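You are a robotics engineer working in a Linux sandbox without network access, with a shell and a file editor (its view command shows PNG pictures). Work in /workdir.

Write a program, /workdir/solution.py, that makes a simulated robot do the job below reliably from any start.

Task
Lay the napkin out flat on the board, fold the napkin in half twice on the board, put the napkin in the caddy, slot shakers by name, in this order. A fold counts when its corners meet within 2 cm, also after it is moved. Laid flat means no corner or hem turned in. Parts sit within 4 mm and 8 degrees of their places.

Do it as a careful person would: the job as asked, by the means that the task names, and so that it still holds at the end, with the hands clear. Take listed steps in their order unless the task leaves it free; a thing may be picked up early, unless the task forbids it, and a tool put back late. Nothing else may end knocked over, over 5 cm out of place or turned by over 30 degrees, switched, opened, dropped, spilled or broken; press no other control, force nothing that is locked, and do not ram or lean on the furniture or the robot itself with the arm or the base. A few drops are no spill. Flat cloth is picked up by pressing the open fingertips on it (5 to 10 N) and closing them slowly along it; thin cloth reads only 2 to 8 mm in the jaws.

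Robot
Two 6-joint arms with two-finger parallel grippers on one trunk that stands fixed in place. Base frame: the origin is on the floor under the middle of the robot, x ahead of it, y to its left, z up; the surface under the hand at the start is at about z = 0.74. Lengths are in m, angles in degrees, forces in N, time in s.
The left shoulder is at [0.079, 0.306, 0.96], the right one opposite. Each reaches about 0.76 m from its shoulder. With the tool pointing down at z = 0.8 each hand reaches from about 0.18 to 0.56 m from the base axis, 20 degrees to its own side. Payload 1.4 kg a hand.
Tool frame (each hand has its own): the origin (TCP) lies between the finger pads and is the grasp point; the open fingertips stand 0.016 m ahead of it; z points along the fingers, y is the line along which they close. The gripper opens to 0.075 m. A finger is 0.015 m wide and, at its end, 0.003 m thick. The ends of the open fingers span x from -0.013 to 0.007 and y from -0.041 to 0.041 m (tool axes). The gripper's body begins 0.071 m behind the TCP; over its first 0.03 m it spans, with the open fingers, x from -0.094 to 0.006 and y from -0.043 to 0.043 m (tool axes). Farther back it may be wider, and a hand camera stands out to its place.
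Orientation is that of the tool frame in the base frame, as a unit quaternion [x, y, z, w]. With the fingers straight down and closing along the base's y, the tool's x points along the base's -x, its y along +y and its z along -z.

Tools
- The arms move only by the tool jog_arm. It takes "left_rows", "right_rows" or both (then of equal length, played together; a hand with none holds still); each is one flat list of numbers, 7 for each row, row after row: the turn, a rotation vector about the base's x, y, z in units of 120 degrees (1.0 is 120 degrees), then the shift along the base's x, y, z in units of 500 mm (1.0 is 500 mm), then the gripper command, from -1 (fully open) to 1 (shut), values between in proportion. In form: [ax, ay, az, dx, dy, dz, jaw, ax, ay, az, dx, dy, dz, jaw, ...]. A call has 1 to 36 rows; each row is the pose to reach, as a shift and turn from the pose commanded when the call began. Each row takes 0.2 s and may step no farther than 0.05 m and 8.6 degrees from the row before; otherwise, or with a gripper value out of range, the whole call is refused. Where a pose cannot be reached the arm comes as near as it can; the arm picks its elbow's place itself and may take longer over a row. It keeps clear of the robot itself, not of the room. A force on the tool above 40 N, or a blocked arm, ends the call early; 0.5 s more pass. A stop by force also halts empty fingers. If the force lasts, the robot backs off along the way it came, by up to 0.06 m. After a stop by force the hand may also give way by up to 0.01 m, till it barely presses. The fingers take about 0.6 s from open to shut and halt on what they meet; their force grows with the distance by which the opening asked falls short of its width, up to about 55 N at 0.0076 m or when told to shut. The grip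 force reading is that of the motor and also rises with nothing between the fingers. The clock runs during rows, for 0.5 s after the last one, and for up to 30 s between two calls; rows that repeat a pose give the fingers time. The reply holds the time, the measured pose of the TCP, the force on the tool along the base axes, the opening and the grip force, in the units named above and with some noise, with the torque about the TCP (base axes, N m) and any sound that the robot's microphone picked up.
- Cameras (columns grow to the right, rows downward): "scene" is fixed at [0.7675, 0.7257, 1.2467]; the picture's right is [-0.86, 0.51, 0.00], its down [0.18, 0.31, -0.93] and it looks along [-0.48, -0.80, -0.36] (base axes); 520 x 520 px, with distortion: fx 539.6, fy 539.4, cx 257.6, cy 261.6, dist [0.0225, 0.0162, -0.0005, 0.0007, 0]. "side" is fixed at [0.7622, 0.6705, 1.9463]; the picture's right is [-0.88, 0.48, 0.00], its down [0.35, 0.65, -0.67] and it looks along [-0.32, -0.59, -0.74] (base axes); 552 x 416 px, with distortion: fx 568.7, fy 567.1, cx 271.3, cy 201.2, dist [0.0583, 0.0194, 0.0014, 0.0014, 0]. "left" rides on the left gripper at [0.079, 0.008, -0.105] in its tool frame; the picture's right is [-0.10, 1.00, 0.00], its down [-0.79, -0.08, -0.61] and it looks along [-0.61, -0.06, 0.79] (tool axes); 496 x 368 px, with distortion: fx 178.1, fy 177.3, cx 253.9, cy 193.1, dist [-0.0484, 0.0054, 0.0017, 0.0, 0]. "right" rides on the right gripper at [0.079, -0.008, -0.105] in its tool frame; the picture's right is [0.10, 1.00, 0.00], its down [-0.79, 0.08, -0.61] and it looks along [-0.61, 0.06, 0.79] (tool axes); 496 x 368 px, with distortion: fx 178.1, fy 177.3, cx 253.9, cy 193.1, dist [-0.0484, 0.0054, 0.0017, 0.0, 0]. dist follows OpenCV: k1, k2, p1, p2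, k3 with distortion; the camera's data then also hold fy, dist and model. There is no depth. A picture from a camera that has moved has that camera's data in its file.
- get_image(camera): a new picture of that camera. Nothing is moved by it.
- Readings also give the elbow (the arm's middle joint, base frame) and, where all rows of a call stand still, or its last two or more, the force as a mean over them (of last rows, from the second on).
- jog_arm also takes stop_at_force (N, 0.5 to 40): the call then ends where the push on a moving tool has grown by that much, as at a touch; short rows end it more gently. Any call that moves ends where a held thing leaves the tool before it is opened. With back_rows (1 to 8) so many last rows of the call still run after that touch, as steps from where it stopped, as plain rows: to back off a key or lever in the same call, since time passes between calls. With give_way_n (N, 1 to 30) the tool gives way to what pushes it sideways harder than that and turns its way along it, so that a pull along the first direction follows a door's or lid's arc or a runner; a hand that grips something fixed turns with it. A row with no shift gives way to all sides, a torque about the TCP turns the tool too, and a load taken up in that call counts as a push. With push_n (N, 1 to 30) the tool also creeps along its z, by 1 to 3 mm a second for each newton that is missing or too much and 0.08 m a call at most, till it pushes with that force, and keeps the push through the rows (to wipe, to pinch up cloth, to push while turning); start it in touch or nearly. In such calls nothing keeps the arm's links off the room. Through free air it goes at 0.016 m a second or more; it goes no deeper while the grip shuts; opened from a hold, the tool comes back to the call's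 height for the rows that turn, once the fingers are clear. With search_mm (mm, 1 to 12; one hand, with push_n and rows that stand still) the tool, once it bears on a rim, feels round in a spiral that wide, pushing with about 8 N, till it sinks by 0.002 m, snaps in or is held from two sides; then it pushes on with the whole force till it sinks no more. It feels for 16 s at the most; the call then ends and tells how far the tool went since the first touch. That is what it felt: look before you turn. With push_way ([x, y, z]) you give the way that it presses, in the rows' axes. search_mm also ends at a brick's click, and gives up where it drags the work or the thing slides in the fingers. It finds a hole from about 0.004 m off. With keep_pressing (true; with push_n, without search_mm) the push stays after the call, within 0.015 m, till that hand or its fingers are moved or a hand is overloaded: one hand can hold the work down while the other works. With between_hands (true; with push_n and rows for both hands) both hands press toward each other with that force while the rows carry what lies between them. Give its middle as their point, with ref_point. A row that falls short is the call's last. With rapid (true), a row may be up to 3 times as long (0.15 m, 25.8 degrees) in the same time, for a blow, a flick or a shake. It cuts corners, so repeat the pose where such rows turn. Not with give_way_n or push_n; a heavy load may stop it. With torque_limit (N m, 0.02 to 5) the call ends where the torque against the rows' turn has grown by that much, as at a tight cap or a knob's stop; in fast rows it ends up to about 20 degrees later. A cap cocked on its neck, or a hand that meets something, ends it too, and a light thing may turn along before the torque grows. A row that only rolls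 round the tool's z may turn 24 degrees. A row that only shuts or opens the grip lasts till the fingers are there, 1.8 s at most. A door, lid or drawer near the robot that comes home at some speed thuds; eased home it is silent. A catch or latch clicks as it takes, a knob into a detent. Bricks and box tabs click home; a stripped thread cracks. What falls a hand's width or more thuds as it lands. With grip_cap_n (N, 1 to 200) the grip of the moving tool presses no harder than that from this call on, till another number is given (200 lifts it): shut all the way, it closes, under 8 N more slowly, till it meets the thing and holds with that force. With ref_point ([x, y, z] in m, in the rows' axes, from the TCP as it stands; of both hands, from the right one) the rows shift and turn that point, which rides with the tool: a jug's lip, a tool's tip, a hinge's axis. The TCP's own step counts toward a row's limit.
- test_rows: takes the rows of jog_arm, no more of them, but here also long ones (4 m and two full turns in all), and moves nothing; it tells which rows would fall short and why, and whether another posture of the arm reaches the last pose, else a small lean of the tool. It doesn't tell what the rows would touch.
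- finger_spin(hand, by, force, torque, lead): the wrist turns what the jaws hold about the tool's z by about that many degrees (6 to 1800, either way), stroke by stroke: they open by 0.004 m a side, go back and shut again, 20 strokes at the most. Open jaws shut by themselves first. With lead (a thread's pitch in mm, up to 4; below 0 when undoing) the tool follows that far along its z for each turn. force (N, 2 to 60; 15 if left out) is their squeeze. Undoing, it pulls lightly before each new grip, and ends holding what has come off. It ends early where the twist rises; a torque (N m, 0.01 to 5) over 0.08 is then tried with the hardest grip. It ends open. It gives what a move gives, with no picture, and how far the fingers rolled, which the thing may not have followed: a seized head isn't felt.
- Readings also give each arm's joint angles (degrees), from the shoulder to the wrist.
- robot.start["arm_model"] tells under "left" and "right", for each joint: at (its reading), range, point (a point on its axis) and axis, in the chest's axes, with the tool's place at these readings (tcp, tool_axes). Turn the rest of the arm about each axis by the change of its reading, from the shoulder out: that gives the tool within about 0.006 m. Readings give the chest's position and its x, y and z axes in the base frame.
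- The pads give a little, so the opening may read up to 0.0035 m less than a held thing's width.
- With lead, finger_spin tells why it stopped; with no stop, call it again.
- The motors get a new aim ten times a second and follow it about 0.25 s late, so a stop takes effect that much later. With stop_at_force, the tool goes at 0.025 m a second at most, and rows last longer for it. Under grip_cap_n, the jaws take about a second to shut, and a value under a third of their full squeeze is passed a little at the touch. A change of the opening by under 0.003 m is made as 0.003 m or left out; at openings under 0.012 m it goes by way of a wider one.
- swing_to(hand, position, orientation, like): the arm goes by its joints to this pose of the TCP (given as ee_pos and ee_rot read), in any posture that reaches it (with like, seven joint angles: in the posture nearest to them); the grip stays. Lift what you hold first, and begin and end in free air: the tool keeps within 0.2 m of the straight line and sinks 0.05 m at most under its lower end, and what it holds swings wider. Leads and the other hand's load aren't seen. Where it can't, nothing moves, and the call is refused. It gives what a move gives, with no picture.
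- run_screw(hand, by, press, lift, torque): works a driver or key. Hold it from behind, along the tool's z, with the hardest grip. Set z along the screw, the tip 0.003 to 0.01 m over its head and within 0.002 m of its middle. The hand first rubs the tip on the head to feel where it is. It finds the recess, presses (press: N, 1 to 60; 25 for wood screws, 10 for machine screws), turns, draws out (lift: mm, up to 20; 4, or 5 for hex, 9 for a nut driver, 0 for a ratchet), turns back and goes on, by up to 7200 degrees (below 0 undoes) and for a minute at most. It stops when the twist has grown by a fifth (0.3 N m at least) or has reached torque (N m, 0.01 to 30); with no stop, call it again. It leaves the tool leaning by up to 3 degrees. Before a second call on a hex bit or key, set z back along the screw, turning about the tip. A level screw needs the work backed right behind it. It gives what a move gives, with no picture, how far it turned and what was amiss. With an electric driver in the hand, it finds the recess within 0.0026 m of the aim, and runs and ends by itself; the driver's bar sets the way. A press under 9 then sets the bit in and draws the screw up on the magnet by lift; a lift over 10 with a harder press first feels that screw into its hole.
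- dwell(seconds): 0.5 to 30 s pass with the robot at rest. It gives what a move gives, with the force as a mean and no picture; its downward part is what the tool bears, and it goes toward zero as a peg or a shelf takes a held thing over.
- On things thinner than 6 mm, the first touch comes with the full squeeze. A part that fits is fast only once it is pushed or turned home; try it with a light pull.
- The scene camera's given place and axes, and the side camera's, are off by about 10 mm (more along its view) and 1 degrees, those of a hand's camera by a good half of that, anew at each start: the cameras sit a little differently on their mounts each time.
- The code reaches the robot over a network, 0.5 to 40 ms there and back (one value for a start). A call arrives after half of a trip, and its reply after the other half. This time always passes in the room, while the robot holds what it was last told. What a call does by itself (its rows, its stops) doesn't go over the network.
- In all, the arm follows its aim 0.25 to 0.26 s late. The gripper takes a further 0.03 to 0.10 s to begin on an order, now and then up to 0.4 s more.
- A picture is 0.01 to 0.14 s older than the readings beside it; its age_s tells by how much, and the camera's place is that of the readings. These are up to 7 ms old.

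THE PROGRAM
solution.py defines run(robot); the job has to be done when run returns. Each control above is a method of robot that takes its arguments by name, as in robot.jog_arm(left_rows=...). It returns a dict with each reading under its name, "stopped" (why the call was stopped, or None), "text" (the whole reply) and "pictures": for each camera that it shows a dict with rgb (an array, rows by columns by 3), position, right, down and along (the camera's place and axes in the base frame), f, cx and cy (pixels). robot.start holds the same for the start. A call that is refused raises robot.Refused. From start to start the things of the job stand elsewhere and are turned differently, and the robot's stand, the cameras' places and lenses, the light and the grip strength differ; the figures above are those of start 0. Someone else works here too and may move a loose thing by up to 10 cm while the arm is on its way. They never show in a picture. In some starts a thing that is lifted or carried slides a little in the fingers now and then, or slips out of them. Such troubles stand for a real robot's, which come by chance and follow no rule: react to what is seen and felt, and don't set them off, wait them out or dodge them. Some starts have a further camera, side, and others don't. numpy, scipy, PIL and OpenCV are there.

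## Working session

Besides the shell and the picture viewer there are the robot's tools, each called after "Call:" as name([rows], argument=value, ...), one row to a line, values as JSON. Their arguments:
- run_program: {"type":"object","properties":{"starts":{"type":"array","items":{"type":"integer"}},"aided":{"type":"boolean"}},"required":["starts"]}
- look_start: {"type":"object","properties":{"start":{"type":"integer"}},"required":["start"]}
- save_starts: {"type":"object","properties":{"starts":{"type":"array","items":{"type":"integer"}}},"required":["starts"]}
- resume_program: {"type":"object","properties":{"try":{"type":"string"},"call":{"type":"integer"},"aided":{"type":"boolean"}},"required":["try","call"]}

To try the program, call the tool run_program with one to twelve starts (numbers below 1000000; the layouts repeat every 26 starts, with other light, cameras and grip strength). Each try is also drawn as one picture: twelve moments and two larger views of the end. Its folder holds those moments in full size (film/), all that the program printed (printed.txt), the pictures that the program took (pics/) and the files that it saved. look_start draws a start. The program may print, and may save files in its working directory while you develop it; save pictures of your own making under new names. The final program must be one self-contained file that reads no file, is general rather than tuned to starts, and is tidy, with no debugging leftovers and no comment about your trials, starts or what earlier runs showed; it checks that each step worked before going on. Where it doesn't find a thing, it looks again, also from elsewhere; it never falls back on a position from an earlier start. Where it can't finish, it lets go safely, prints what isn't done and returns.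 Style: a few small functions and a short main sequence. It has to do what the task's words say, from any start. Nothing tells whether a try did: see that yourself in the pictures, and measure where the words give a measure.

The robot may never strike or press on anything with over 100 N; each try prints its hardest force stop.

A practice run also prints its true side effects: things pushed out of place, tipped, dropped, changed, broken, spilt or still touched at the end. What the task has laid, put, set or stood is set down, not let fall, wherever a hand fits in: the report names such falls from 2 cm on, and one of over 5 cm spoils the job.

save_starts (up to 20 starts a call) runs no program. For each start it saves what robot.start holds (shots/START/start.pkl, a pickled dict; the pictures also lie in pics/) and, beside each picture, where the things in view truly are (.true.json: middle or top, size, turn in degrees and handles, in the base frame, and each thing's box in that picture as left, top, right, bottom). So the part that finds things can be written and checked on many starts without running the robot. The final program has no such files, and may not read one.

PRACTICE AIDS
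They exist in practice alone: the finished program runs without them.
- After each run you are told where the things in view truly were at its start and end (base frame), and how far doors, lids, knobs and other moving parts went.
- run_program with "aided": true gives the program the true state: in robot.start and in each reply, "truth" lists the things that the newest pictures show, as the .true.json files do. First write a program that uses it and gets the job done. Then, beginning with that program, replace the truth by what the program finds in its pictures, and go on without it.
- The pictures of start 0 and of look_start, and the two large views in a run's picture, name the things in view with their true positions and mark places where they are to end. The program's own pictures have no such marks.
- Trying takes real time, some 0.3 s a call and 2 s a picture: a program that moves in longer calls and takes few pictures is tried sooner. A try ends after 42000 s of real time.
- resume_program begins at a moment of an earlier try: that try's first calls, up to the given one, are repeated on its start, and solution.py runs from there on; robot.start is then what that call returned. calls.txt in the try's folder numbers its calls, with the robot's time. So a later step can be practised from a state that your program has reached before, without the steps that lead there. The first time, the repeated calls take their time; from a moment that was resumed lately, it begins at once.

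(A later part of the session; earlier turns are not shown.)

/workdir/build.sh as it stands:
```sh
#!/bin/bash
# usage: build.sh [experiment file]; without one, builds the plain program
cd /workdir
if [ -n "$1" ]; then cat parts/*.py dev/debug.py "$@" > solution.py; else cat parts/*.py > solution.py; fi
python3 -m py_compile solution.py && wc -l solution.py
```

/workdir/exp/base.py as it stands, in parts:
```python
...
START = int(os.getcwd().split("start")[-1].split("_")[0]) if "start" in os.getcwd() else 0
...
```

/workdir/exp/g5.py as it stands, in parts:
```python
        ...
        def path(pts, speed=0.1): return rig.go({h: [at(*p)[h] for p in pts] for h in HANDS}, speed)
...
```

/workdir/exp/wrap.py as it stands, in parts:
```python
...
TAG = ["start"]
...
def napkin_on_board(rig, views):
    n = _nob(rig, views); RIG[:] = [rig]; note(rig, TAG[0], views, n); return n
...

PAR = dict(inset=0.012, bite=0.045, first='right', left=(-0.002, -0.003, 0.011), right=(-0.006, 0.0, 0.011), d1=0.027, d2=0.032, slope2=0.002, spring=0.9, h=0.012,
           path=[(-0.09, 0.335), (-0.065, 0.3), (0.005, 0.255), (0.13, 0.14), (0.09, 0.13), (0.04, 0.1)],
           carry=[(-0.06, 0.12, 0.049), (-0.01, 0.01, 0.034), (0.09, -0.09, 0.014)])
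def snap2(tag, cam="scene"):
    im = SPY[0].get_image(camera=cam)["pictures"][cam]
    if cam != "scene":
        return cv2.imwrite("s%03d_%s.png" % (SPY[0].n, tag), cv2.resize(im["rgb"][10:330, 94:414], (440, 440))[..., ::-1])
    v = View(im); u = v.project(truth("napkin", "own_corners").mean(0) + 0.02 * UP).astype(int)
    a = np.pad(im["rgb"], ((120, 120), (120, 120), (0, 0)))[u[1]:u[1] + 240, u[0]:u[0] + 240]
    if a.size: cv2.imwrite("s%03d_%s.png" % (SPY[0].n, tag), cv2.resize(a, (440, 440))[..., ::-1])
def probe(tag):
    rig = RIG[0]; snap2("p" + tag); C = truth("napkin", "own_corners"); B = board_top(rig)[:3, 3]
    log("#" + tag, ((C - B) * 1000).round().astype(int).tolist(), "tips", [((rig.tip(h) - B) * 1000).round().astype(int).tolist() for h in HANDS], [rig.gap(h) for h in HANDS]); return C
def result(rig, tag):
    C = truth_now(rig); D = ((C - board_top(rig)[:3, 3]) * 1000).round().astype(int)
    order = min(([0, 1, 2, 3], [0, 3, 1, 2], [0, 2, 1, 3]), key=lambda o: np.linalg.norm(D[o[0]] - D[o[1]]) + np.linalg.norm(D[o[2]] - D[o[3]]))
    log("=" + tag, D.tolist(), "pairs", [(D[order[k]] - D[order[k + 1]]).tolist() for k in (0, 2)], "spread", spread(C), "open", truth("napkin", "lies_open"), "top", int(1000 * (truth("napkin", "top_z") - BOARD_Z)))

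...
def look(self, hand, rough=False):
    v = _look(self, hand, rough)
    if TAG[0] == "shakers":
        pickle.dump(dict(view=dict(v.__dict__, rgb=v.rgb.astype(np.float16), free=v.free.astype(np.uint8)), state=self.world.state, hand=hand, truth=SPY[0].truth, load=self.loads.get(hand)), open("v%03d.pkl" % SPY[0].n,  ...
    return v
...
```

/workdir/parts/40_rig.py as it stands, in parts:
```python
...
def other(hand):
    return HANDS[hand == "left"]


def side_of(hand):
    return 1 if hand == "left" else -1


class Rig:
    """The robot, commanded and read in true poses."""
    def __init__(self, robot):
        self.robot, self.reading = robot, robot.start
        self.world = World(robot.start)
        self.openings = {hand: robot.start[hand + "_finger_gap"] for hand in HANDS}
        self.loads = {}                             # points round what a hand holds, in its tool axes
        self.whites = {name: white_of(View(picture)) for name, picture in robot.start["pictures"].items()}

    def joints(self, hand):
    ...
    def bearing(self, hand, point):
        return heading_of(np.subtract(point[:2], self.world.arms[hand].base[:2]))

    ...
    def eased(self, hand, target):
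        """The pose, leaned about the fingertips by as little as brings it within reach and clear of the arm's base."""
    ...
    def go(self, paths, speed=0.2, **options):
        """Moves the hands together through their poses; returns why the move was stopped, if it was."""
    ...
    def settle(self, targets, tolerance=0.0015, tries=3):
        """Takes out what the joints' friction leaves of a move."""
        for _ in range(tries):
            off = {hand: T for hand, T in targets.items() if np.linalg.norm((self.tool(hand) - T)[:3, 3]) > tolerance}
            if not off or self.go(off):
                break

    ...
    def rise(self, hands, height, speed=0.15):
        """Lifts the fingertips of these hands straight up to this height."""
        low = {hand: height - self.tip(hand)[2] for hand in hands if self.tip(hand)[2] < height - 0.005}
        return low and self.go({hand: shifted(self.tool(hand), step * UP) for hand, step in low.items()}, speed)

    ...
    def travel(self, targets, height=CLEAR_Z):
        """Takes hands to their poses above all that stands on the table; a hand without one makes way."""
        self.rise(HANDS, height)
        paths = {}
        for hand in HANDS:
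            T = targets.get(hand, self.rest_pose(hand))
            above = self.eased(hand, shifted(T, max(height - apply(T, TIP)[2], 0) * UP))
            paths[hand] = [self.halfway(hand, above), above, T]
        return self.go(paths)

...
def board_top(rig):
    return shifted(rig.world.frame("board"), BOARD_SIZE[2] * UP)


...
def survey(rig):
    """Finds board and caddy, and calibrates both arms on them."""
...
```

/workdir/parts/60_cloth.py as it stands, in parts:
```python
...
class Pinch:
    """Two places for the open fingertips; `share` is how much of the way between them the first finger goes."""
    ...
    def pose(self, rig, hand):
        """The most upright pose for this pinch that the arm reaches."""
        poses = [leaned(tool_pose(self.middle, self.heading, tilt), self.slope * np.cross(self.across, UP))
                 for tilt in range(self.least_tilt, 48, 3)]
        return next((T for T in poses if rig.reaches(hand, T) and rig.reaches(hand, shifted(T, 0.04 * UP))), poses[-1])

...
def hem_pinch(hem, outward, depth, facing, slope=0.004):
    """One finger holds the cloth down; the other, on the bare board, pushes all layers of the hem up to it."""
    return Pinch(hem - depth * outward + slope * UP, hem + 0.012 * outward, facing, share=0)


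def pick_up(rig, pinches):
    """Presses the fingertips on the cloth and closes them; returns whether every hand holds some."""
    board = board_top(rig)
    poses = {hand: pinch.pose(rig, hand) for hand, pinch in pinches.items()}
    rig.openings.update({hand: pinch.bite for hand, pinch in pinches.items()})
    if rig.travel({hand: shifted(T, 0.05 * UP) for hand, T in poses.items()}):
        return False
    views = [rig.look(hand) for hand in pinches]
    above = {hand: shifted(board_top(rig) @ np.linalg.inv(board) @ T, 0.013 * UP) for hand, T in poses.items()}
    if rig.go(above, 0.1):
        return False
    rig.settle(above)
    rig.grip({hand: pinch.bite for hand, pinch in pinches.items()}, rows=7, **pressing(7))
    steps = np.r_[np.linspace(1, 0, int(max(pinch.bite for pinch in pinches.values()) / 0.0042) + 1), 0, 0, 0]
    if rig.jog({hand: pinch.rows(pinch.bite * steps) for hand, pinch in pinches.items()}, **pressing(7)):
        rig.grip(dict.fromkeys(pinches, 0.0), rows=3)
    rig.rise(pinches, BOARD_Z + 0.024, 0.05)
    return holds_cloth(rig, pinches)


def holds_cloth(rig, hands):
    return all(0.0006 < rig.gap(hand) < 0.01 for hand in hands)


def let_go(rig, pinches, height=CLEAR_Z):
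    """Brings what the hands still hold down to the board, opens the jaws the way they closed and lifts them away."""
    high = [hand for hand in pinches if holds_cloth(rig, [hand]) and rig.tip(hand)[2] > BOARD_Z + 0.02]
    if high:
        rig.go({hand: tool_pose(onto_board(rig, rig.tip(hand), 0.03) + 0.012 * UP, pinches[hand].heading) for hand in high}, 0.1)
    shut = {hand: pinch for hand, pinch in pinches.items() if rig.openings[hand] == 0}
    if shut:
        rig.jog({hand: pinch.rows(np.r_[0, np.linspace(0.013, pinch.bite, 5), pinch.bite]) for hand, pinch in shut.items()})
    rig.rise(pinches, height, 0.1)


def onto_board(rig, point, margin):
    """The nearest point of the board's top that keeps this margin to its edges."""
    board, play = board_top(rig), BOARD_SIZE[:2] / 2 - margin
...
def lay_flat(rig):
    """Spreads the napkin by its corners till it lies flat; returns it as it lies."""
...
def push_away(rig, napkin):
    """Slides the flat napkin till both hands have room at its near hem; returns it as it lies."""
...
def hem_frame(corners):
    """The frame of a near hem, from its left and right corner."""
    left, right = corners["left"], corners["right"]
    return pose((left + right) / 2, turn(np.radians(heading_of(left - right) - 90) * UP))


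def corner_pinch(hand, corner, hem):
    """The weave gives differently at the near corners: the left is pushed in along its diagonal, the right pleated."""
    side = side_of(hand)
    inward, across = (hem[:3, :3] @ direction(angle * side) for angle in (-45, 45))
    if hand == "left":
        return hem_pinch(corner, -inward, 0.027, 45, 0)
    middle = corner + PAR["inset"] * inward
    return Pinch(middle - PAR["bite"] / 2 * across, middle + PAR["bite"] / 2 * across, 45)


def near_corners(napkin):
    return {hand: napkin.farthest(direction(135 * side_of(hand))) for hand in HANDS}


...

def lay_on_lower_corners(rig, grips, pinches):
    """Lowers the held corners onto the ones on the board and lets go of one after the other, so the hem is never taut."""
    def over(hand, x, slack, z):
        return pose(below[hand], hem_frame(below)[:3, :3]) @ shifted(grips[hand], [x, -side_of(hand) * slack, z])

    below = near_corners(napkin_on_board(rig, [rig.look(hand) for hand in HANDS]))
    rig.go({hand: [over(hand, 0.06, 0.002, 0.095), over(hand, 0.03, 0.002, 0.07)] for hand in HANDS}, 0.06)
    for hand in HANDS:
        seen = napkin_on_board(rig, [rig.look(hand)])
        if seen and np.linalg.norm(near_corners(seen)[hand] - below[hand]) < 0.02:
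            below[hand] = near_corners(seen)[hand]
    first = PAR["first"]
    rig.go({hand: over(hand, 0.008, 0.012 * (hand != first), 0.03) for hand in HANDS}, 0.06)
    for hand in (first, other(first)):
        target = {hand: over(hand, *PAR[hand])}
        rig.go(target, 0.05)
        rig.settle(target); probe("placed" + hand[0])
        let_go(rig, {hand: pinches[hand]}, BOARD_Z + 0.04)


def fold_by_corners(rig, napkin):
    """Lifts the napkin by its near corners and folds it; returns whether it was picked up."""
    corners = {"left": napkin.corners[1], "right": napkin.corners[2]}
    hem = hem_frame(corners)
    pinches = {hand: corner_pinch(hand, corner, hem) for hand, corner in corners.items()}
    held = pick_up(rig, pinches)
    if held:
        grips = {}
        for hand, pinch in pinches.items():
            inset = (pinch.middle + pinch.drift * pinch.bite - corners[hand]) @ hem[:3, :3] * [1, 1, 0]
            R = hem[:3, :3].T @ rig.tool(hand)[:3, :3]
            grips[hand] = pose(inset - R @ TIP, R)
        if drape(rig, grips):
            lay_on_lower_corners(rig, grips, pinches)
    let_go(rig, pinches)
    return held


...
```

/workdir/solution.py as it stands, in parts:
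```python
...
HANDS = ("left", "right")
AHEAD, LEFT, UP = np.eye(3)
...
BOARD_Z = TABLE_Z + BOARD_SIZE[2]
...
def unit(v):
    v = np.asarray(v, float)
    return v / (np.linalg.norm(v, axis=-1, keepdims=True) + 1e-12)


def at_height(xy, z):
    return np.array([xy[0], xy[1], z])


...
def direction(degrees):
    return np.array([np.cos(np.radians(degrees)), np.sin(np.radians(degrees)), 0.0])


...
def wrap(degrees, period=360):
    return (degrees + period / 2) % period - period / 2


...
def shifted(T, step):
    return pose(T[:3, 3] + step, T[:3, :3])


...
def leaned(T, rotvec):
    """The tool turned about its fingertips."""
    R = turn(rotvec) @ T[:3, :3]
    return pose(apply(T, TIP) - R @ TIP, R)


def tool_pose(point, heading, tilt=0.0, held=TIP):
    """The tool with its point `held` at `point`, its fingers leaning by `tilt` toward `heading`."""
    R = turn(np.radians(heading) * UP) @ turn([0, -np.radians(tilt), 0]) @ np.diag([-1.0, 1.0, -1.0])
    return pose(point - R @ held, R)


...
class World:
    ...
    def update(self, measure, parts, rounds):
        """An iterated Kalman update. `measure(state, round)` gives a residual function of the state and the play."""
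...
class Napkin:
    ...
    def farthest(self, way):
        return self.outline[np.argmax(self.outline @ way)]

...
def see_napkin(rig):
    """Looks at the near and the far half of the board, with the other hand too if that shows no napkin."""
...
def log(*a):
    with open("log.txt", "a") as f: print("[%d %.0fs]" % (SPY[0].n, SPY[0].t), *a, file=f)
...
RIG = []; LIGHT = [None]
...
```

```bash
cd /workdir; for s in 2 28 54 80 106 132; do cut -d']' -f2- runs/104_start$s/log.txt; echo; done; head -3 runs/104_start2/texts.txt
```

```text
 E 0 xn 0.29 z 0.775 A  45   0   0   0  15  15   0
 E 0 xn 0.29 z 0.775 A   0  15  15  15  15  15  15
 E 0 xn 0.29 z 0.775 A -45  15  15  15  15  P1   a
 E 0 xn 0.29 z 0.92 A  45   0   0  15  15   0   0
 E 0 xn 0.29 z 0.92 A   0   0  15   0  15  15  15
 E 0 xn 0.29 z 0.92 A -45  30  45  30  30  30  15
 E 0 xn 0.37 z 0.775 A  45   0   0  15  15  15   0
 E 0 xn 0.37 z 0.775 A   0   0  15   0  30  15   0
 E 0 xn 0.37 z 0.775 A -45   0  15  15  30  30  15
 E 0 xn 0.37 z 0.92 A  45   0  15  15   0   0   0
 E 0 xn 0.37 z 0.92 A   0   0  30  30  30  15   0
 E 0 xn 0.37 z 0.92 A -45   0  30  30  30  30  15

 E 45 xn 0.29 z 0.775 A  45   0   0   0  15  15  15
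 E 45 xn 0.29 z 0.775 A   0   0  15  15  P1  P1   a
 E 45 xn 0.29 z 0.775 A -45   0  15  15  15  P1   a
 E 45 xn 0.29 z 0.92 A  45   0  15  15  15  15   0
 E 45 xn 0.29 z 0.92 A   0  30  30  30  30  30  30
 E 45 xn 0.29 z 0.92 A -45  45  45  30  30  30  30
 E 45 xn 0.37 z 0.775 A  45   0  15  15  30  15   0
 E 45 xn 0.37 z 0.775 A   0   0  15  30  30  30  30
 E 45 xn 0.37 z 0.775 A -45   0  30   0  30  30  30
 E 45 xn 0.37 z 0.92 A  45  30  15  30  30  15   0
 E 45 xn 0.37 z 0.92 A   0  O2   0  30  45  30   0
 E 45 xn 0.37 z 0.92 A -45  O2  45  45  45  45  30

 E 90 xn 0.29 z 0.775 A  45  15  15  15  P1   a   a
 E 90 xn 0.29 z 0.775 A   0  15  15  P1  P1  P1   a
 E 90 xn 0.29 z 0.775 A -45  15  15  15  P1  P1   a
 E 90 xn 0.29 z 0.92 A  45  15  30  30  30  30  30
 E 90 xn 0.29 z 0.92 A   0  30  15  30  P1  30  P2
 E 90 xn 0.29 z 0.92 A -45  30  45  45  45  45  45
 E 90 xn 0.37 z 0.775 A  45  15  15  30  30  30  30
 E 90 xn 0.37 z 0.775 A   0  30  15  30  45  45  O2
 E 90 xn 0.37 z 0.775 A -45  15  30  30  45  45  45
 E 90 xn 0.37 z 0.92 A  45  30  30  30  45  30   0
 E 90 xn 0.37 z 0.92 A   0  45  45  45  45  45  30
 E 90 xn 0.37 z 0.92 A -45  O2  45  45  45  45  45

 E -45 xn 0.29 z 0.775 A  45  15  15  15  15  15   0
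 E -45 xn 0.29 z 0.775 A   0  15  15  15  15  15  15
 E -45 xn 0.29 z 0.775 A -45   0  15  15  15  15  15
 E -45 xn 0.29 z 0.92 A  45  15  15  15  15  15   0
 E -45 xn 0.29 z 0.92 A   0  15   0  15  15  15   0
 E -45 xn 0.29 z 0.92 A -45   0  15  15  15  15  15
 E -45 xn 0.37 z 0.775 A  45  15  15  15  15   0   0
 E -45 xn 0.37 z 0.775 A   0  15  15  15  15  15   0
 E -45 xn 0.37 z 0.775 A -45   0  15  15  30  30  15
 E -45 xn 0.37 z 0.92 A  45   0  15  15   0   0   0
 E -45 xn 0.37 z 0.92 A   0   0  30  30  30  15   0
 E -45 xn 0.37 z 0.92 A -45   0  30  30  30  15  15

 E -90 xn 0.29 z 0.775 A  45  15   e   e   e   e   e
 E -90 xn 0.29 z 0.775 A   0  15   e   e   e   e   e
 E -90 xn 0.29 z 0.775 A -45   0   e   e   e   e   e
 E -90 xn 0.29 z 0.92 A  45   0   e   e   e   e   e
 E -90 xn 0.29 z 0.92 A   0   0   e   e   e   e   e
 E -90 xn 0.29 z 0.92 A -45  15   e   e   e   e   e
 E -90 xn 0.37 z 0.775 A  45   0  15   e   e   e   e
 E -90 xn 0.37 z 0.775 A   0   0  15   e   e   e   e
 E -90 xn 0.37 z 0.775 A -45   0  15   e   e   e   e
 E -90 xn 0.37 z 0.92 A  45   0  15   e   e   e   e
 E -90 xn 0.37 z 0.92 A   0   0  15   e   e   e   e
 E -90 xn 0.37 z 0.92 A -45   0  30   e   e   e   e

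 E 135 xn 0.29 z 0.775 A  45  P1  30  30  P1   a   a
 E 135 xn 0.29 z 0.775 A   0  P1  P1  P1  P1  P1   a
 E 135 xn 0.29 z 0.775 A -45  P1  30  30  P1  P1   a
 E 135 xn 0.29 z 0.92 A  45  S1  30  30  30  30  30
 E 135 xn 0.29 z 0.92 A   0  S1  30  30  45  P1  P2
 E 135 xn 0.29 z 0.92 A -45  S1  30  30  45   0  45
 E 135 xn 0.37 z 0.775 A  45  S1  S1  30  30  30   0
 E 135 xn 0.37 z 0.775 A   0  S1  S1  30  45  45  O2
 E 135 xn 0.37 z 0.775 A -45  S1  S1  30  45  O2  15
 E 135 xn 0.37 z 0.92 A  45  S1  S1  45  45  30   0
 E 135 xn 0.37 z 0.92 A   0  S1  S1  45  45  15  O2
 E 135 xn 0.37 z 0.92 A -45  S1  S1  45  30  45  45

(0.29, 0.775, 45, 0.08, 0) left hand would fall short: row 2 (row 2: the arm would meet the other arm; short by 0.013 m and 0.0 degrees; another posture of the arm reaches the last pose)
right hand would fall short: row 2 (row 2: the arm would meet the other arm; short by 0.01 m and 0.0 degrees; another posture of the arm reaches the last pose)
(0.29, 0.775, 45, 0.16, 0) left hand would fall short: row 2 (row 2: the arm would meet the other arm; short by 0.003 m and 0.0 degrees; another posture of the arm reaches the last pose)
```

```bash
cd /workdir && ls -t exp tmp | head -40; cat exp/p10.py | head -60; grep -h " V " runs/10[0-2]_*/log.txt | cut -c1-170
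```

```text
exp:
q2.py
p11.py
wrap.py
p10.py
f1.py
p9.py
p8.py
p7.py
p6.py
p5.py
p4.py
h1.py
p3.py
g5.py
g4.py
g3.py
g2.py
g1.py
f7.py
f6.py
f5.py
f4.py
base.py
f3.py
f2.py
p2.py
q1.py
p1.py
e21.py
e20.py
e19.py
e18.py
e17.py
e16.py
e15.py
e14.py
e13.py
e11.py
common.py
def close_on(rig, hand, pinch, force, step):
    rig.grip({hand: pinch.bite}, rows=7, **pressing(force))
    steps = np.r_[np.linspace(1, 0, int(pinch.bite / step) + 1), 0, 0, 0]
    if rig.jog({hand: pinch.rows(pinch.bite * steps)}, **pressing(force)): rig.grip({hand: 0.0}, rows=3)
def ridge(rig, hand, pinch, V):
    board = board_top(rig); T = pinch.pose(rig, hand); rig.openings[hand] = pinch.bite
    rig.travel({hand: shifted(T, 0.05 * UP)}); rig.look(hand)
    above = {hand: shifted(board_top(rig) @ np.linalg.inv(board) @ T, 0.013 * UP)}
    rig.go(above, 0.1); rig.settle(above); probe("above")
    close_on(rig, hand, pinch, V.get("force", 7), V.get("step", 0.0042)); log("closed", rig.gap(hand), "tilt", round(np.degrees(np.arccos(-T[2, 2]))))
    snap2("shut", hand); probe("shut")
    if rig.gap(hand) > 0.0048 or V.get("twice"):
        rig.grip({hand: V.get("twice", 0.03)}, rows=4); close_on(rig, hand, Pinch(pinch.middle - V.get("twice", 0.03) / 2 * pinch.across, pinch.middle + V.get("twice", 0.03) / 2 * pinch.across, 0), 7, 0.0042); log("closed again", rig.gap(hand)); probe("shut2")
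    rig.rise([hand], BOARD_Z + 0.024, 0.05)
    return holds_cloth(rig, [hand])
def fold_middle(rig, n, V):
    C = n.corners; bite = V.get("bite", 0.075)
    near, far = (C[1] + C[2]) / 2, (C[0] + C[3]) / 2; along = unit(C[1] - C[2] + C[0] - C[3]); inward = np.cross(along, UP); f = V.get("f", 0.42)
    centre = (near + far) / 2 + (f - 0.5) * ((far - near) @ inward) * inward
    goal = onto_board(rig, centre - 0.12 * along, 0.05); way = -along
    hand = min(HANDS, key=lambda hand: max(rig.distance(hand, p) for p in (centre + 0.06 * along, goal)))
    pinch = Pinch(centre - bite / 2 * along, centre + bite / 2 * along, 0); log("centre", ((centre - board_top(rig)[:3, 3]) * 1000).round(), hand)
    if not ridge(rig, hand, pinch, V): return let_go(rig, {hand: pinch})
    probe("held2"); snap2("held2", hand)
    L = NAPKIN_SIDE / 2 - bite / 2; extra = V.get("extra", 0.04); h = V.get("h", 0.01); R = rig.tool(hand)[:3, :3]
    P = lambda at: pose(at - R @ TIP, R)
    land = goal - (L + extra) * way
    rig.go({hand: [P(at) for at in (centre + 0.08 * UP, centre + (L + 0.03) * UP, land - 0.03 * way + (L + 0.035) * UP)]}, 0.1); probe("top2")
    steps = [(0, L), (0.07, L - 0.045), (L + 0.005, 0.025), (L + 0.02, h + 0.002), (L + extra, h)]
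    rig.go({hand: [P(land + s * way + z * UP) for s, z in steps]}, V.get("speed", 0.12)); probe("down2"); snap2("down2", hand)
    rig.grip({hand: 0.02}, rows=3)
    rig.go({hand: [shifted(rig.tool(hand), s * way + z * UP) for s, z in ((0.012, 0.008), (0.04, 0.018), (0.045, 0.05))]}, 0.08)
def flip(rig, strip, V):
    d, h = V.get("d", 0.028), V.get("h", 0.01); C = strip.corners
    along = unit(C[1] - C[2] + C[0] - C[3]); inward = np.cross(along, UP)
    start = strip.outline[np.linalg.norm(strip.outline - (C[2] + V.get("f", 0.42) * (C[3] - C[2])), axis=1).argmin()]
    pinch = hem_pinch(start, -along, d, 0, V.get("slope", 0.004)); a = at_height(pinch.first, BOARD_Z)
    end = strip.outline[np.linalg.norm(strip.outline - (C[1] + ((start - C[2]) @ inward) * inward), axis=1).argmin()]
    b = end - (d + V.get("short", 0.0)) * along
    hand = min(HANDS, key=lambda hand: max(rig.distance(hand, p) for p in (a, b))); log("flip", hand, ((np.array([start, end]) - board_top(rig)[:3, 3]) * 1000).round())
    def shot(tag): snap2(tag, hand); probe(tag)
    if pick_up(rig, {hand: pinch}):
        shot("held2")
        def P(t):
            mid, L = (a + b) / 2, (b - a) / 2
            return tool_pose(mid - L * np.cos(t) + (h + V.get("k", 0.9) * np.linalg.norm(L) * np.sin(t)) * UP, pinch.heading)
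        rig.go({hand: [P(t) for t in np.radians([20, 45, 70, 90])]}, 0.12); probe("top2")
        rig.go({hand: [P(t) for t in np.radians([105, 120, 140, 165, 180])]}, 0.1); rig.settle({hand: rig.eased(hand, P(np.pi))}, 0.002)
        shot("down2")
    rig.jog({hand: pinch.rows(np.r_[0, np.linspace(0.013, 0.04, 4), 0.04])}); rig.rise([hand], CLEAR_Z, 0.1)
VARIANTS = [dict(f=0.5), dict(f=0.42), dict(f=0.375), dict(f=0.5, force=10, step=0.003), dict(f=0.42, force=10, step=0.003), dict(f=0.45, twice=0.03), dict(f=0.45, force=5), dict(f=0.45, twice=0.02, speed=0.06),
            dict(flip=1, f=0.5, d=0.026), dict(flip=1, f=0.4, d=0.026), dict(flip=1, f=0.5, d=0.03, k=0.8), dict(flip=1, f=0.375, d=0.023, k=0.8)]
def experiment(robot):
    V = VARIANTS[(START // 26 - 1) % len(VARIANTS)]; log("V", V); CAP[0] = 170
    rig = Rig(robot); survey(rig); RIG[:] = [rig]
    n = lay_flat(rig); log("FLAT"); CAP[0] = 280
    n = push_away(rig, n); fold1(rig, n, V); TAG[0] = "strip"; n = see_napkin(rig); result(rig, "strip")
    TAG[0] = "fold2"; (flip if V.get("flip") else fold_middle)(rig, n, V); TAG[0] = "square"; n = see_napkin(rig); result(rig, "square")
[0 0s] V {'d': 0.03, 'slope': 0}
[0 0s] V {'d': 0.022, 'slope': 0.004}
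[0 0s] V {'f': 0.5}
[0 0s] V {'f': 0.42}
[0 0s] V {'f': 0.375}
[0 0s] V {'f': 0.5, 'force': 10, 'step': 0.003}
[0 0s] V {'f': 0.42, 'force': 10, 'step': 0.003}
[0 0s] V {'f': 0.45, 'twice': 0.03}
[0 0s] V {'f': 0.45, 'force': 5}
[0 0s] V {'f': 0.45, 'twice': 0.02, 'speed': 0.06}
[0 0s] V {'flip': 1, 'f': 0.5, 'd': 0.026}
[0 0s] V {'flip': 1, 'f': 0.4, 'd': 0.026}
[0 0s] V {'flip': 1, 'f': 0.5, 'd': 0.03, 'k': 0.8}
[0 0s] V {'flip': 1, 'f': 0.375, 'd': 0.023, 'k': 0.8}
```

```bash
cd /workdir && cat exp/f1.py; sed -n 1,213p parts/20_view.py; cat parts/30_world.py
```

```text
def first_pinch(rig, hand, corner, hem, V):
    side = side_of(hand); kind, d, inset = V.get(hand[0], ("diag", 0.027, 0) if hand == "left" else ("ridge", 0.045, 0.012))
    if kind == "diag": return hem_pinch(corner, hem[:3, :3] @ direction(180 - 45 * side + inset * side), d, 45 * side, 0)
    if kind == "ridge":
        m = corner + inset * (hem[:3, :3] @ direction(-45 * side)); a = hem[:3, :3] @ direction(45 * side)
        return Pinch(m - d / 2 * a, m + d / 2 * a, -45 * side)
def fold1(rig, napkin, V):
    TAG[0] = "fold1"
    corners = {"left": napkin.corners[1], "right": napkin.corners[2]}
    hem = hem_frame(corners); width = NAPKIN_SIDE
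    pinches = {hand: first_pinch(rig, hand, corner, hem, V) for hand, corner in corners.items()}
    if not pick_up(rig, pinches):
        let_go(rig, pinches); V['again'] = V.get('again', 0) + 1
        return V['again'] < 3 and fold1(rig, lay_flat(rig), V)
    if 1:
        grips = {}; probe("lifted")
        for hand, pinch in pinches.items():
            held = pinch.middle + pinch.drift * pinch.bite
            inset = (held - corners[hand]) @ hem[:3, :3] * [1, 1, 0]
            R = hem[:3, :3].T @ rig.tool(hand)[:3, :3]
            grips[hand] = pose(inset - R @ TIP, R)
        place = hem_place(rig, width, 0.32) + [0.025, 0.035, 0]
        paths = {hand: [shifted(rig.tool(hand), [0.04, 0, 0.15])] + [shifted(T, place + [x, side_of(hand) * width / 2, z - (apply(T, TIP)[0] - 0.019) * (z > 0.2)])
                 for x, z in [(-0.09, 0.335), (-0.065, 0.3), (0.005, 0.255), (0.13, 0.14), (0.11, 0.125)]] for hand, T in grips.items()}
        rig.go(paths, 0.1)
        for steps in ([(0.07, 0.105), (0.035, 0.07)], [(0.015, 0.035), (0, V.get("h1", 0.012))]):
            below = lower_corners(rig); hem = hem_frame(below)
            log("below", [((below[h] - board_top(rig)[:3, 3])[:2] * 1000).round() for h in HANDS], "place", ((place - board_top(rig)[:3, 3]) * 1000).round()); 
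            paths = {hand: [pose(below[hand], hem[:3, :3]) @ shifted(T, [x - 0.004, 0, z]) for x, z in steps] for hand, T in grips.items()}
            rig.go(paths, 0.06)
        rig.settle({hand: path[-1] for hand, path in paths.items()}); probe("placed")
    let_go(rig, pinches)


# ---------------------------------------------------------------- pictures

def sample(image, uv):
    uv = np.asarray(uv, np.float32)
    flat = uv if uv.ndim == 3 else uv.reshape(-1, 1, 2)
    values = cv2.remap(image, flat, None, cv2.INTER_LINEAR, borderMode=cv2.BORDER_CONSTANT)
    return values.reshape(uv.shape[:-1] + image.shape[2:])


def tones(rgb):
    """Brightness, and the logs of red over green and of green over blue."""
    logs = np.log(np.maximum(rgb, 0) + 4)
    return rgb.max(-1), logs[..., 0] - logs[..., 1], logs[..., 1] - logs[..., 2]


def is_board(rgb):
    value, red, yellow = tones(rgb)
    return (value > 45) & (yellow > 0.14) & (red > 0.06) & (red < 0.08 + 0.75 * yellow)


def is_caddy(rgb):
    value, red, yellow = tones(rgb)
    return (value > 15) & (red > 0.15) & (yellow > 0.04) & (red > 0.08 + 0.75 * yellow)


def is_check(rgb):
    """The red and pink squares of the napkin."""
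    value, red, yellow = tones(rgb)
    return (value > 30) & (red > 0.22) & (yellow < 0.04 + 0.1 * red)


def is_table(rgb):
    value, red, yellow = tones(rgb)
    return (value > 55) & (np.abs(red) < 0.11) & (np.abs(yellow) < 0.14)


class View:
    """A picture and the pose of the camera that took it."""

    def __init__(self, picture):
        self.rgb = picture["rgb"].astype(np.float32)
        self.focal = np.array([picture["f"], picture.get("fy", picture["f"])])
        self.centre = np.array([picture["cx"], picture["cy"]])
        self.dist = np.array(picture.get("dist", np.zeros(5)), float)
        axes = np.transpose([picture["right"], picture["down"], picture["along"]])
        self.pose = pose(picture["position"], Rotation.from_matrix(axes).as_matrix())
        self.free = np.ones(self.rgb.shape[:2], np.float32)

    @property
    def place(self):
        return self.pose[:3, 3]

    def project(self, points, T=None):
        T = self.pose if T is None else T
        local = (np.asarray(points) - T[:3, 3]) @ T[:3, :3]
        x, y = np.moveaxis(local[..., :2] / np.maximum(local[..., 2:], 1e-3), -1, 0)
        k1, k2, p1, p2, k3 = self.dist
        r = np.minimum(x * x + y * y, 5)
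        scale = 1 + r * (k1 + r * (k2 + r * k3))
        bent = [x * scale + 2 * p1 * x * y + p2 * (r + 2 * x * x), y * scale + p1 * (r + 2 * y * y) + 2 * p2 * x * y]
        return np.stack(bent, -1) * self.focal + self.centre

    def rays(self, uv):
        flat = ((np.asarray(uv, float) - self.centre) / self.focal).reshape(-1, 1, 2)
        flat = cv2.undistortPointsIter(flat, np.eye(3), self.dist, None, None, (3, 30, 1e-9)).reshape(-1, 2)
        return np.c_[flat, np.ones(len(flat))] @ self.pose[:3, :3].T

    def on_plane(self, uv, z):
        rays = self.rays(uv)
        return self.place + rays * ((z - self.place[2]) / rays[:, 2:])

    def colours(self, points):
        """The colour at each point, and whether the point is in free view."""
        uv = self.project(points)
        return sample(self.rgb, uv), (sample(self.free, uv) > 0.99) & self.faces(points)

    def faces(self, points):
        """Whether the points lie in front of the camera and clear of the robot's platform."""
        rays = np.asarray(points) - self.place
        passing = self.place[0] + rays[..., 0] * np.clip((PLATFORM_EDGE[2] - self.place[2]) / rays[..., 2], 0, 1)
        return (rays @ self.pose[:3, 2] > 0.03) & (passing > PLATFORM_EDGE[0])

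    def hide(self, points, margin=3):
        """Marks the hull of these points as covered."""
        hull = cv2.convexHull(np.clip(self.project(points), -2000, 2000).astype(np.int32))
        cv2.fillConvexPoly(self.free, hull, 0)
        cv2.polylines(self.free, [hull], True, 0, 2 * margin)

    def hide_gripper(self, tool, opening, margin=3):
        for side in (-1, 1):
            inner = opening / 2
            tip = [[x, side * (inner + y), 0.016] for x in (-0.013, 0.006) for y in (0, 0.003)]
            root = [[x, side * (inner + y), -0.071] for x in (-0.094, 0.006) for y in (0, 0.024)]
            self.hide(apply(tool, tip + root), margin)
        body = [[x, y, z] for x in (-0.094, 0.006) for y in (-0.05, 0.05) for z in (-0.066, -0.13)]
        self.hide(apply(tool, body), margin)


class Grid:
    """A level raster on which pictures are laid out as seen from above; rows run along x, columns along y."""

    def __init__(self, middle, size, step):
        self.step = step
        self.origin = np.asarray(middle[:2]) - np.asarray(size[:2]) / 2
        self.shape = tuple(np.round(np.asarray(size[:2]) / step).astype(int) + 1)
        self.xy = self.place(np.stack(np.indices(self.shape), -1))

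    def place(self, cell):
        return self.origin + np.asarray(cell) * self.step

    def cell(self, xy):
        return (np.asarray(xy)[..., :2] - self.origin) / self.step

    def picture(self, view, z):
        return view.colours(np.dstack([self.xy, np.full(self.shape, z)]))

    def peak(self, score):
        return self.place(np.unravel_index(np.argmax(score), self.shape))


def white_of(view):
    """The colour cast of a camera, taken from the pale table top."""
    rgb, seen = Grid((0.5, 0), (0.5, 1.6), 0.01).picture(view, TABLE_Z)
    value, red, yellow = tones(rgb)
    rgb = rgb[seen & (value < 250) & (np.abs(red - 0.05) < 0.2) & (np.abs(yellow - 0.08) < 0.25)]
    if len(rgb) < 20:
        return np.ones(3, np.float32)
    rgb = rgb[rgb[:, 1] >= np.percentile(rgb[:, 1], 60)]
    return np.median(rgb / rgb[:, 1:2], axis=0).astype(np.float32)


def find_checks(views):
    """The rough middle of the napkin: the place where red and white squares lie thickest together."""
    grid, score = Grid((0.45, 0), (0.8, 1.6), 0.004), 0
    for view in views:
        rgb, seen = grid.picture(view, BOARD_Z + 0.01)
        red, white = (ndimage.uniform_filter(1.0 * (seen & test(rgb)), 8) for test in (is_check, is_table))
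        score = score + ndimage.gaussian_filter(red * white, 14)
    return grid.peak(score) if score.max() > 0.02 else None


def find_rectangle(views, belongs, size, near, within):
    """The rough middle of a rectangle of this size and colour that has bare table around it."""
    grid = Grid(near, size[:2] + 2 * within + 0.06, 0.005)
    inside, around = np.zeros(grid.shape), np.zeros(grid.shape)
    for view in views:
        rgb, seen = grid.picture(view, BOARD_Z)
        cloth = ndimage.uniform_filter(1.0 * is_check(rgb), 9) * (belongs is is_board) > 0.1
        thing, table = belongs(rgb) | cloth, is_table(rgb) & ~cloth
        inside += seen * (1.0 * thing - table)
        around += seen * (1.0 * table - thing)

    def total(image, extra):
        window = np.round((size[:2] + extra) / grid.step).astype(int)
        return ndimage.uniform_filter(image, window, mode="constant") * window.prod()

    score = total(inside, 0) + 2 * (total(around, 0.06) - total(around, 0))
    score[np.linalg.norm(grid.xy - near, axis=-1) > within] = 0
    return grid.peak(score) if score.max() > 0.2 * size[:2].prod() / grid.step ** 2 else None


def box_outline(size, eye, count=36):
    """Points on the outline of a box as seen from `eye`, with their outward and lengthwise directions."""
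    rows = []
    for axis, sign in ((0, 1), (0, -1), (1, 1), (1, -1)):
        out, along = sign * np.eye(3)[axis], np.eye(3)[1 - axis]
        middle = out * size[axis] / 2
        middle = middle + UP * (0 if (eye - middle) @ out > 0 else size[2])
        rows += [(middle + s * size[1 - axis] * along, out, along) for s in np.linspace(-0.47, 0.47, count)]
    return np.moveaxis(np.array(rows), 1, 0)


def find_edges(view, points, outward, along, belongs, reach):
    """Seeks the step from a thing's colour to the table's across each outline point."""
    uv = view.project(points)
    tangent = unit(view.project(points + 1e-3 * along) - uv)
    normal = tangent[:, ::-1] * [-1, 1]
    normal *= np.sign(((view.project(points + 1e-3 * outward) - uv) * normal).sum(1))[:, None]
    steps = np.arange(-reach - 4, reach + 4.1, 0.5)
    line = uv[:, None] + steps[:, None] * normal[:, None]
    rgb = sum(sample(view.rgb, line + k * tangent[:, None]) for k in (-1.5, 0, 1.5)) / 3
    free = sample(view.free, line) > 0.99
    signal = rgb @ ([1, 1, -2] if belongs is is_board else [0, -1, 0])
    drop = -ndimage.gaussian_filter1d(signal, 1.8, axis=1, order=1)
    fits = np.roll(belongs(rgb) & free, 5, 1) & np.roll(is_table(rgb) & free, -5, 1)
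    fits &= (drop > 1.5) & (drop >= np.roll(drop, 1, 1)) & (drop >= np.roll(drop, -1, 1))
    fits[:, :8] = fits[:, -8:] = False
    found = fits.any(1) & view.faces(points + 0.005 * outward)
    best = np.where(fits, drop, 0).argmax(1)[found]
    before, peak, after = (drop[found, best + k] for k in (-1, 0, 1))
    offset = steps[best] + 0.25 * (before - after) / (before - 2 * peak + after - 1e-9)
    return found, uv[found] + offset[:, None] * normal[found], normal[found]


def find_fingertip(brightness, near):
    """The point of the dark finger that stands near this pixel."""
    left, top = np.round(near).astype(int) - [30, 28]
    patch = cv2.GaussianBlur(brightness, (0, 0), 0.6)[top:top + 70, left:left + 60]
    patch = cv2.resize(patch, None, fx=4, fy=4, interpolation=cv2.INTER_CUBIC)
    dark, behind = np.percentile(patch, 4), np.median(patch[:110])
    for _ in range(2):
        labels, count = ndimage.label(patch < (dark + behind) / 2)
        feet = np.bincount(labels[-1], minlength=count + 1)[1:]
        if not feet.any():
            return None
        rows, columns = np.nonzero(labels == 1 + feet.argmax())
        row, column = rows.min(), columns[rows < rows.min() + 8].mean()
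        if row < 16 or not 12 < column < 228:
            return None
        behind = np.median(patch[row - 14:row - 8, int(column) - 12:int(column) + 12])
    return np.array([left + column / 4 - 0.375, top + row / 4 - 0.5]) if behind > dark + 40 else None


# ---------------------------------------------------------------- calibration

class World:
    """Estimates the arms' errors and the poses of board and caddy together, from the hands' pictures."""

    PARTS = {"left": slice(0, 20), "right": slice(20, 40), "board": slice(40, 43), "caddy": slice(43, 46)}
    BOXES = {"board": (BOARD_SIZE, is_board), "caddy": (CADDY_SIZE, is_caddy)}
    PLAY = np.r_[[0.001] * 3, [0.003] * 3]          # what the joints' play adds to one picture
    LOST = np.array([0.025, 0.025, 0.06])

    def __init__(self, start):
        self.arms = {hand: Arm(start["arm_model"][hand], start["chest position"]) for hand in HANDS}
        self.state = np.zeros(46)
        self.covariance = np.diag(np.r_[Arm.ERROR_SPREAD, Arm.ERROR_SPREAD, self.LOST, self.LOST] ** 2)

    def reset(self, name, xy):
        part = self.PARTS[name]
        self.state[part] = [xy[0], xy[1], 0]
        self.covariance[part, :] = self.covariance[:, part] = 0
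        self.covariance[part, part] = np.diag(self.LOST ** 2)

    def loosen(self):
        """Allows for board and caddy having slid a little."""
        self.covariance[40:, 40:] += np.diag(np.tile([0.003, 0.003, 0.008], 2) ** 2)

    def frame(self, name, state=None):
        """The frame of the board or caddy, at the middle of its underside."""
        x, y, yaw = (self.state if state is None else state)[self.PARTS[name]]
        return pose([x, y, TABLE_Z], turn(yaw * UP))

    def correction(self, hand, q, state=None):
        return self.arms[hand].correction(q, (self.state if state is None else state)[self.PARTS[hand]])

    def mount(self, hand, state=None):
        """The true camera in the frame of the camera as given."""
        errors = (self.state if state is None else state)[self.PARTS[hand]]
        return pose(errors[14:17], turn(errors[17:20]))

    def update(self, measure, parts, rounds):
        """An iterated Kalman update. `measure(state, round)` gives a residual function of the state and the play."""
        prior = np.r_[self.state, np.zeros(6)]
        information = np.zeros((52, 52))
        information[:46, :46] = np.linalg.inv(self.covariance)
        information[46:, 46:] = np.diag(self.PLAY ** -2.0)
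        active = np.r_[tuple(self.PARTS[part] for part in parts) + (slice(46, 52),)]
        state, total = prior.copy(), information
        for scale in rounds:
            residual = measure(state, scale)
            for _ in range(3):
                error = residual(state)
                jacobian = np.zeros((len(error), 52))
                for k in active:
                    jacobian[:, k] = (residual(state + 1e-5 * np.eye(52)[k]) - error) / 1e-5
                weighted = jacobian.T / (1 + (error / scale) ** 2)
                total = information + weighted @ jacobian
                state -= np.linalg.solve(total, weighted @ error + information @ (state - prior))
        self.state, self.covariance = state[:46], np.linalg.inv(total)[:46, :46]
        return state

    def register(self, hand, view, q, rough=False):
        """Fits a hand's picture to the outlines of board and caddy; returns how many edge points of each were found and in view."""
        given, counts = view.given_pose, {}

        def camera(state):
            return nudged(self.correction(hand, q, state) @ given @ self.mount(hand, state), state[46:])

        def measure(state, scale):
            view.pose, edges = camera(state), {}
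            for name, (size, belongs) in self.BOXES.items():
                T = self.frame(name, state)
                points, outward, along = box_outline(size, apply(np.linalg.inv(T), view.place))
                found, uv, normal = find_edges(view, apply(T, points), outward @ T[:3, :3].T, along @ T[:3, :3].T,
                                               belongs, round(6 * scale))
                edges[name] = points[found], uv, normal
                counts[name] = found.sum(), view.colours(apply(T, points))[1].sum()

            def residual(state):
                T = camera(state)
                return np.concatenate([((view.project(apply(self.frame(name, state), points), T) - uv) * normal).sum(1)
                                       for name, (points, uv, normal) in edges.items()])
            return residual

        view.pose = camera(self.update(measure, (hand, "board", "caddy"), (5, 3, 1.5, 0.5) if rough else (1.5, 0.5)))
        return counts

    def register_fingers(self, hand, view, brightness):
        """Fits the camera's mount to where it sees the open fingertips; returns whether it saw both."""
        points = apply(view.tool_in_camera, [FINGER_POINT * [1, -1, 1], FINGER_POINT])
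        seen = [find_fingertip(brightness, uv) for uv in view.project(points, self.mount(hand))]
        if any(tip is None for tip in seen):
            return False
        self.update(lambda *_: lambda state: 2 * (view.project(points, self.mount(hand, state)) - seen).ravel(),
                    (hand,), (100,))
        return True
```

```bash
cd /workdir && python3 - <<'EOF'
import re
p='parts/40_rig.py'; s=open(p).read()
s=s.replace('''        self.loads = {}                             # points round what a hand holds, in its tool axes
''','''        self.loads = {}                             # points round what a hand holds, in its tool axes
        self.busy = set()                           # hands that hold cloth
''')
s=s.replace('''        """Takes hands to their poses above all that stands on the table; a hand without one makes way."""
        self.rise(HANDS, height)
        paths = {}
        for hand in HANDS:
''','''        """Takes hands to their poses above all that stands on the table; a free hand without one makes way."""
        hands, paths = [hand for hand in HANDS if hand not in self.busy], {}
        self.rise(hands, height)
        for hand in hands:
''')
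open(p,'w').write(s)
p='parts/60_cloth.py'; s=open(p).read()
s=s.replace('''    rig.rise(pinches, BOARD_Z + 0.024, 0.05)
    return holds_cloth(rig, pinches)
''','''    rig.rise(pinches, BOARD_Z + 0.024, 0.05)
    rig.busy |= set(pinches)
    return holds_cloth(rig, pinches)
''')
s=s.replace('''    rig.rise(pinches, height, 0.1)


def onto''','''    rig.rise(pinches, height, 0.1)
    rig.busy -= set(pinches)


def onto''')
a=s.index('def corner_pinch'); b=s.index('def near_corners')
s=s[:a]+'''def pleat(corner, inward, facing, inset=0.012, bite=0.045):
    """Both fingers, on the bare board beside a corner, push its two hems together."""
    middle, across = corner + inset * inward, np.cross(inward, UP)
    return Pinch(middle - bite / 2 * across, middle + bite / 2 * across, facing)


def corner_pinch(hand, corner, hem):
    """The weave gives differently at the near corners: the left is pushed in along its diagonal, the right pleated."""
    side = side_of(hand)
    inward = hem[:3, :3] @ direction(-45 * side)
    kind = PAR[hand + "_pinch"]
    if kind[0] == "push":
        return hem_pinch(corner, -inward, kind[1], 45 * side, 0)
    return pleat(corner, inward, -45 * side, *kind[1:])


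'''+s[b:]
a=s.index('def lay_on_lower_corners'); b=s.index('def fold_by_corners')
s=s[:a]+'''def lay_on_lower_corners(rig, grips):
    """Lowers the held corners onto the ones on the board."""
    for steps in ([(0.06, 0.095), (0.03, 0.07)], [(0.012, 0.035), (0, 0.012)]):
        below = near_corners(napkin_on_board(rig, [rig.look(hand) for hand in HANDS]))
        hem = hem_frame(below)[:3, :3]
        paths = {hand: [pose(below[hand], hem) @ shifted(T, np.add([x, 0, z], PAR[hand])) for x, z in steps]
                 for hand, T in grips.items()}
        rig.go(paths, 0.06)
    rig.settle({hand: path[-1] for hand, path in paths.items()}); probe("placed")


'''+s[b:]
s=s.replace("lay_on_lower_corners(rig, grips, pinches)","lay_on_lower_corners(rig, grips)")
open(p,'w').write(s)
p='exp/wrap.py'; s=open(p).read()
s=s.replace("PAR = dict(inset=0.012, bite=0.045, first='right', left=(-0.002, -0.003, 0.011), right=(-0.006, 0.0, 0.011),","PAR = dict(left_pinch=('push', 0.027), right_pinch=('pleat',), left=(-0.002, 0.003, 0), right=(-0.004, 0.003, 0),")
open(p,'w').write(s)
EOF
cat > exp/p12.py <<'EOF'
def fold_again(rig, strip, V):
    """s = 1: the right end goes onto the left one."""
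    s = V.get("s") or (1 if board_top(rig)[1, 3] >= 0 else -1)
    near_hand = "right" if s > 0 else "left"; far_hand = other(near_hand)
    C = strip.corners
    A0, E0, A1, E1 = (C[2], C[3], C[1], C[0]) if s > 0 else (C[1], C[0], C[2], C[3])
    along = unit(A1 - A0 + E1 - E0); ahead = s * np.cross(along, UP); width = (E0 - A0 + E1 - A1) @ ahead / 2
    kind = V.get("A", ("pleat", 0.012, 0.045))
    if kind[0] == "pleat":
        pa = pleat(A0, unit(along + ahead), 45 * s, *kind[1:])
    else:
        pa = hem_pinch(A0, -unit(along + ahead), kind[1], -45 * s, 0.002)
    kind = V.get("E", ("pleat", 0.016, 0.052))
    if kind[0] == "pleat":
        pe = pleat(E0, unit(along - ahead), -45 * s, *kind[1:])
    else:
        pe = hem_pinch(E0 - kind[2] * ahead, -along, kind[1], 0, 0.002)
    pinches = {near_hand: pa, far_hand: pe}
    held = lambda p: at_height(p.middle + p.drift * p.bite, BOARD_Z)
    def lean(point, heading, angle):
        return leaned(tool_pose(point, heading), np.cross(direction(rig.bearing(near_hand, point) / 2), UP) * np.radians(angle))
    if not pick_up(rig, {near_hand: pa}): return let_go(rig, {near_hand: pa})
    probe("heldA"); snap2("heldA", near_hand)
    rig.go({near_hand: lean(held(pa) + 0.02 * UP, pa.heading + V.get("yaw", -90) * s * 0.2, 33)}, 0.1)
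    if not pick_up(rig, {far_hand: pe}): return let_go(rig, pinches)
    probe("heldE"); snap2("heldE", far_hand)
    a, e = held(pa), held(pe); ia, ie = a - A0, e - E0
    mirror = lambda v: v - 2 * (v @ along) * along
    drag = V.get("drag", 0.04) * along
    def poses(u, z, t, ends):
        """u: how far along from the start to the end; t: how far the wrists have turned."""
        pa_, pe_ = (p + u * (q - p) + z * UP for p, q in zip((a, e), ends))
        ha = pa.heading + V.get("yaw", -90) * s * (0.2 + 0.8 * t); he = pe.heading + t * (V.get("eyaw", 45) * s if kind[0] == "pleat" else 0)
        return lean(pa_, ha, 33 + 7 * np.sin(np.pi * t)), tool_pose(pe_, he)
    def move(steps, ends, speed=0.1):
        P = [poses(*step, ends) for step in steps]
        return rig.go({near_hand: [p[0] for p in P], far_hand: [p[1] for p in P]}, speed)
    ends = (A1 + mirror(ia) - drag, E1 + mirror(ie) - drag)
    span = np.linalg.norm(ends[0] - a); L = (np.linalg.norm(A1 + mirror(ia) - a)) / 2      # half the length between the held points' places
    top = 1 - L / span
    h = V.get("h", 0.97) * L + 0.012
    log("flip", "span", round(span, 3), "L", round(L, 3), "top", round(top, 2), "width", round(width, 3))
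    move([(0.15 * top, 0.07, 0.25), (0.5 * top, 0.125, 0.55), (top, h, 0.8)], ends); probe("top2")
    def lower_corners(hands):
        seen = napkin_on_board(rig, [rig.look(hand) for hand in hands])
        return seen.farthest(unit(along - ahead)), seen.farthest(unit(along + ahead))
    move([(top + (1 - top) * 0.45, h - 0.025, 1), (top + (1 - top) * 0.72, 0.09, 1)], ends)
    A1, E1 = lower_corners(HANDS); log("lower", ((np.array([A1, E1]) - board_top(rig)[:3, 3])[:, :2] * 1000).round().tolist())
    ends = (A1 + mirror(ia), E1 + mirror(ie))
    move([(0.94, 0.05, 1), (0.98, 0.025, 1)], ends, 0.08)
    T = rig.eased(far_hand, poses(1, 0.014, 1, ends)[1]); rig.go({far_hand: T}, 0.05); probe("downE")
    turned = lambda p, T: Pinch(-p.bite / 2 * T[:3, 1], p.bite / 2 * T[:3, 1], 0)
    let_go(rig, {far_hand: turned(pe, T)})
    rig.travel({}); probe("freeE")
    ha = pa.heading + V.get("yaw", -90) * s
    rig.go({near_hand: tool_pose(ends[0] - 0.012 * along + 0.035 * UP, ha)}, 0.08)
    A2 = lower_corners([near_hand])[0]; log("lower again", ((A2 - A1)[:2] * 1000).round())
    T = rig.eased(near_hand, tool_pose((A2 if np.linalg.norm(A2 - A1) < 0.01 else A1) + mirror(ia) + 0.012 * UP, ha))
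    rig.go({near_hand: T}, 0.05); rig.settle({near_hand: T}); probe("downA"); snap2("downA", near_hand); log("lean", round(np.degrees(np.arccos(-T[2, 2]))))
    let_go(rig, {near_hand: turned(pa, T)})
PUSH = dict(right_pinch=("push", 0.025), right=(-0.014, 0.0, 0), left=(-0.002, 0.0, 0))
VARIANTS = {1900: dict(), 1926: dict(p=PUSH), 1952: dict(yaw=0, drag=0.1), 1978: dict(p=PUSH, drag=0.1, eyaw=90), 2004: dict(drag=0.1, A=("pleat", 0.018, 0.056)), 2030: dict(p=PUSH, drag=0.1, yaw=-45, E=("pleat", 0.022, 0.06)),
            2056: dict(drag=0.1, eyaw=0), 1911: dict(drag=0.12), 1937: dict(p=PUSH, drag=0.12, yaw=0), 1908: dict(drag=0.08, p=PUSH), 1934: dict(drag=0.08, E=("hem", 0.03, 0.015)), 1905: dict(p=PUSH, drag=0.06)}
def experiment(robot):
    V = VARIANTS[START]; PAR.update(V.get("p", {})); log("V", V); CAP[0] = 210
    rig = Rig(robot); survey(rig); RIG[:] = [rig]
    n = lay_flat(rig); log("FLAT"); CAP[0] = 350
    while not fold_by_corners(rig, push_away(rig, n)): n = lay_flat(rig)
    TAG[0] = "strip"; n = see_napkin(rig); result(rig, "strip")
    TAG[0] = "fold2"; fold_again(rig, n, V); TAG[0] = "square"; n = see_napkin(rig); result(rig, "square")
EOF
./build.sh exp/base.py exp/wrap.py exp/p12.py; python3 -c "
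for s in (1900,1911,1937,1908,1934,1905): print(s, s%26)"; python3 -m pyflakes solution.py 2>/dev/null | head; ls dev
```

```text
1563 solution.py
1900 2
1911 13
1937 13
1908 10
1934 10
1905 7
__pycache__
cam.py
debug.py
edg.py
kin.py
mot.py
```

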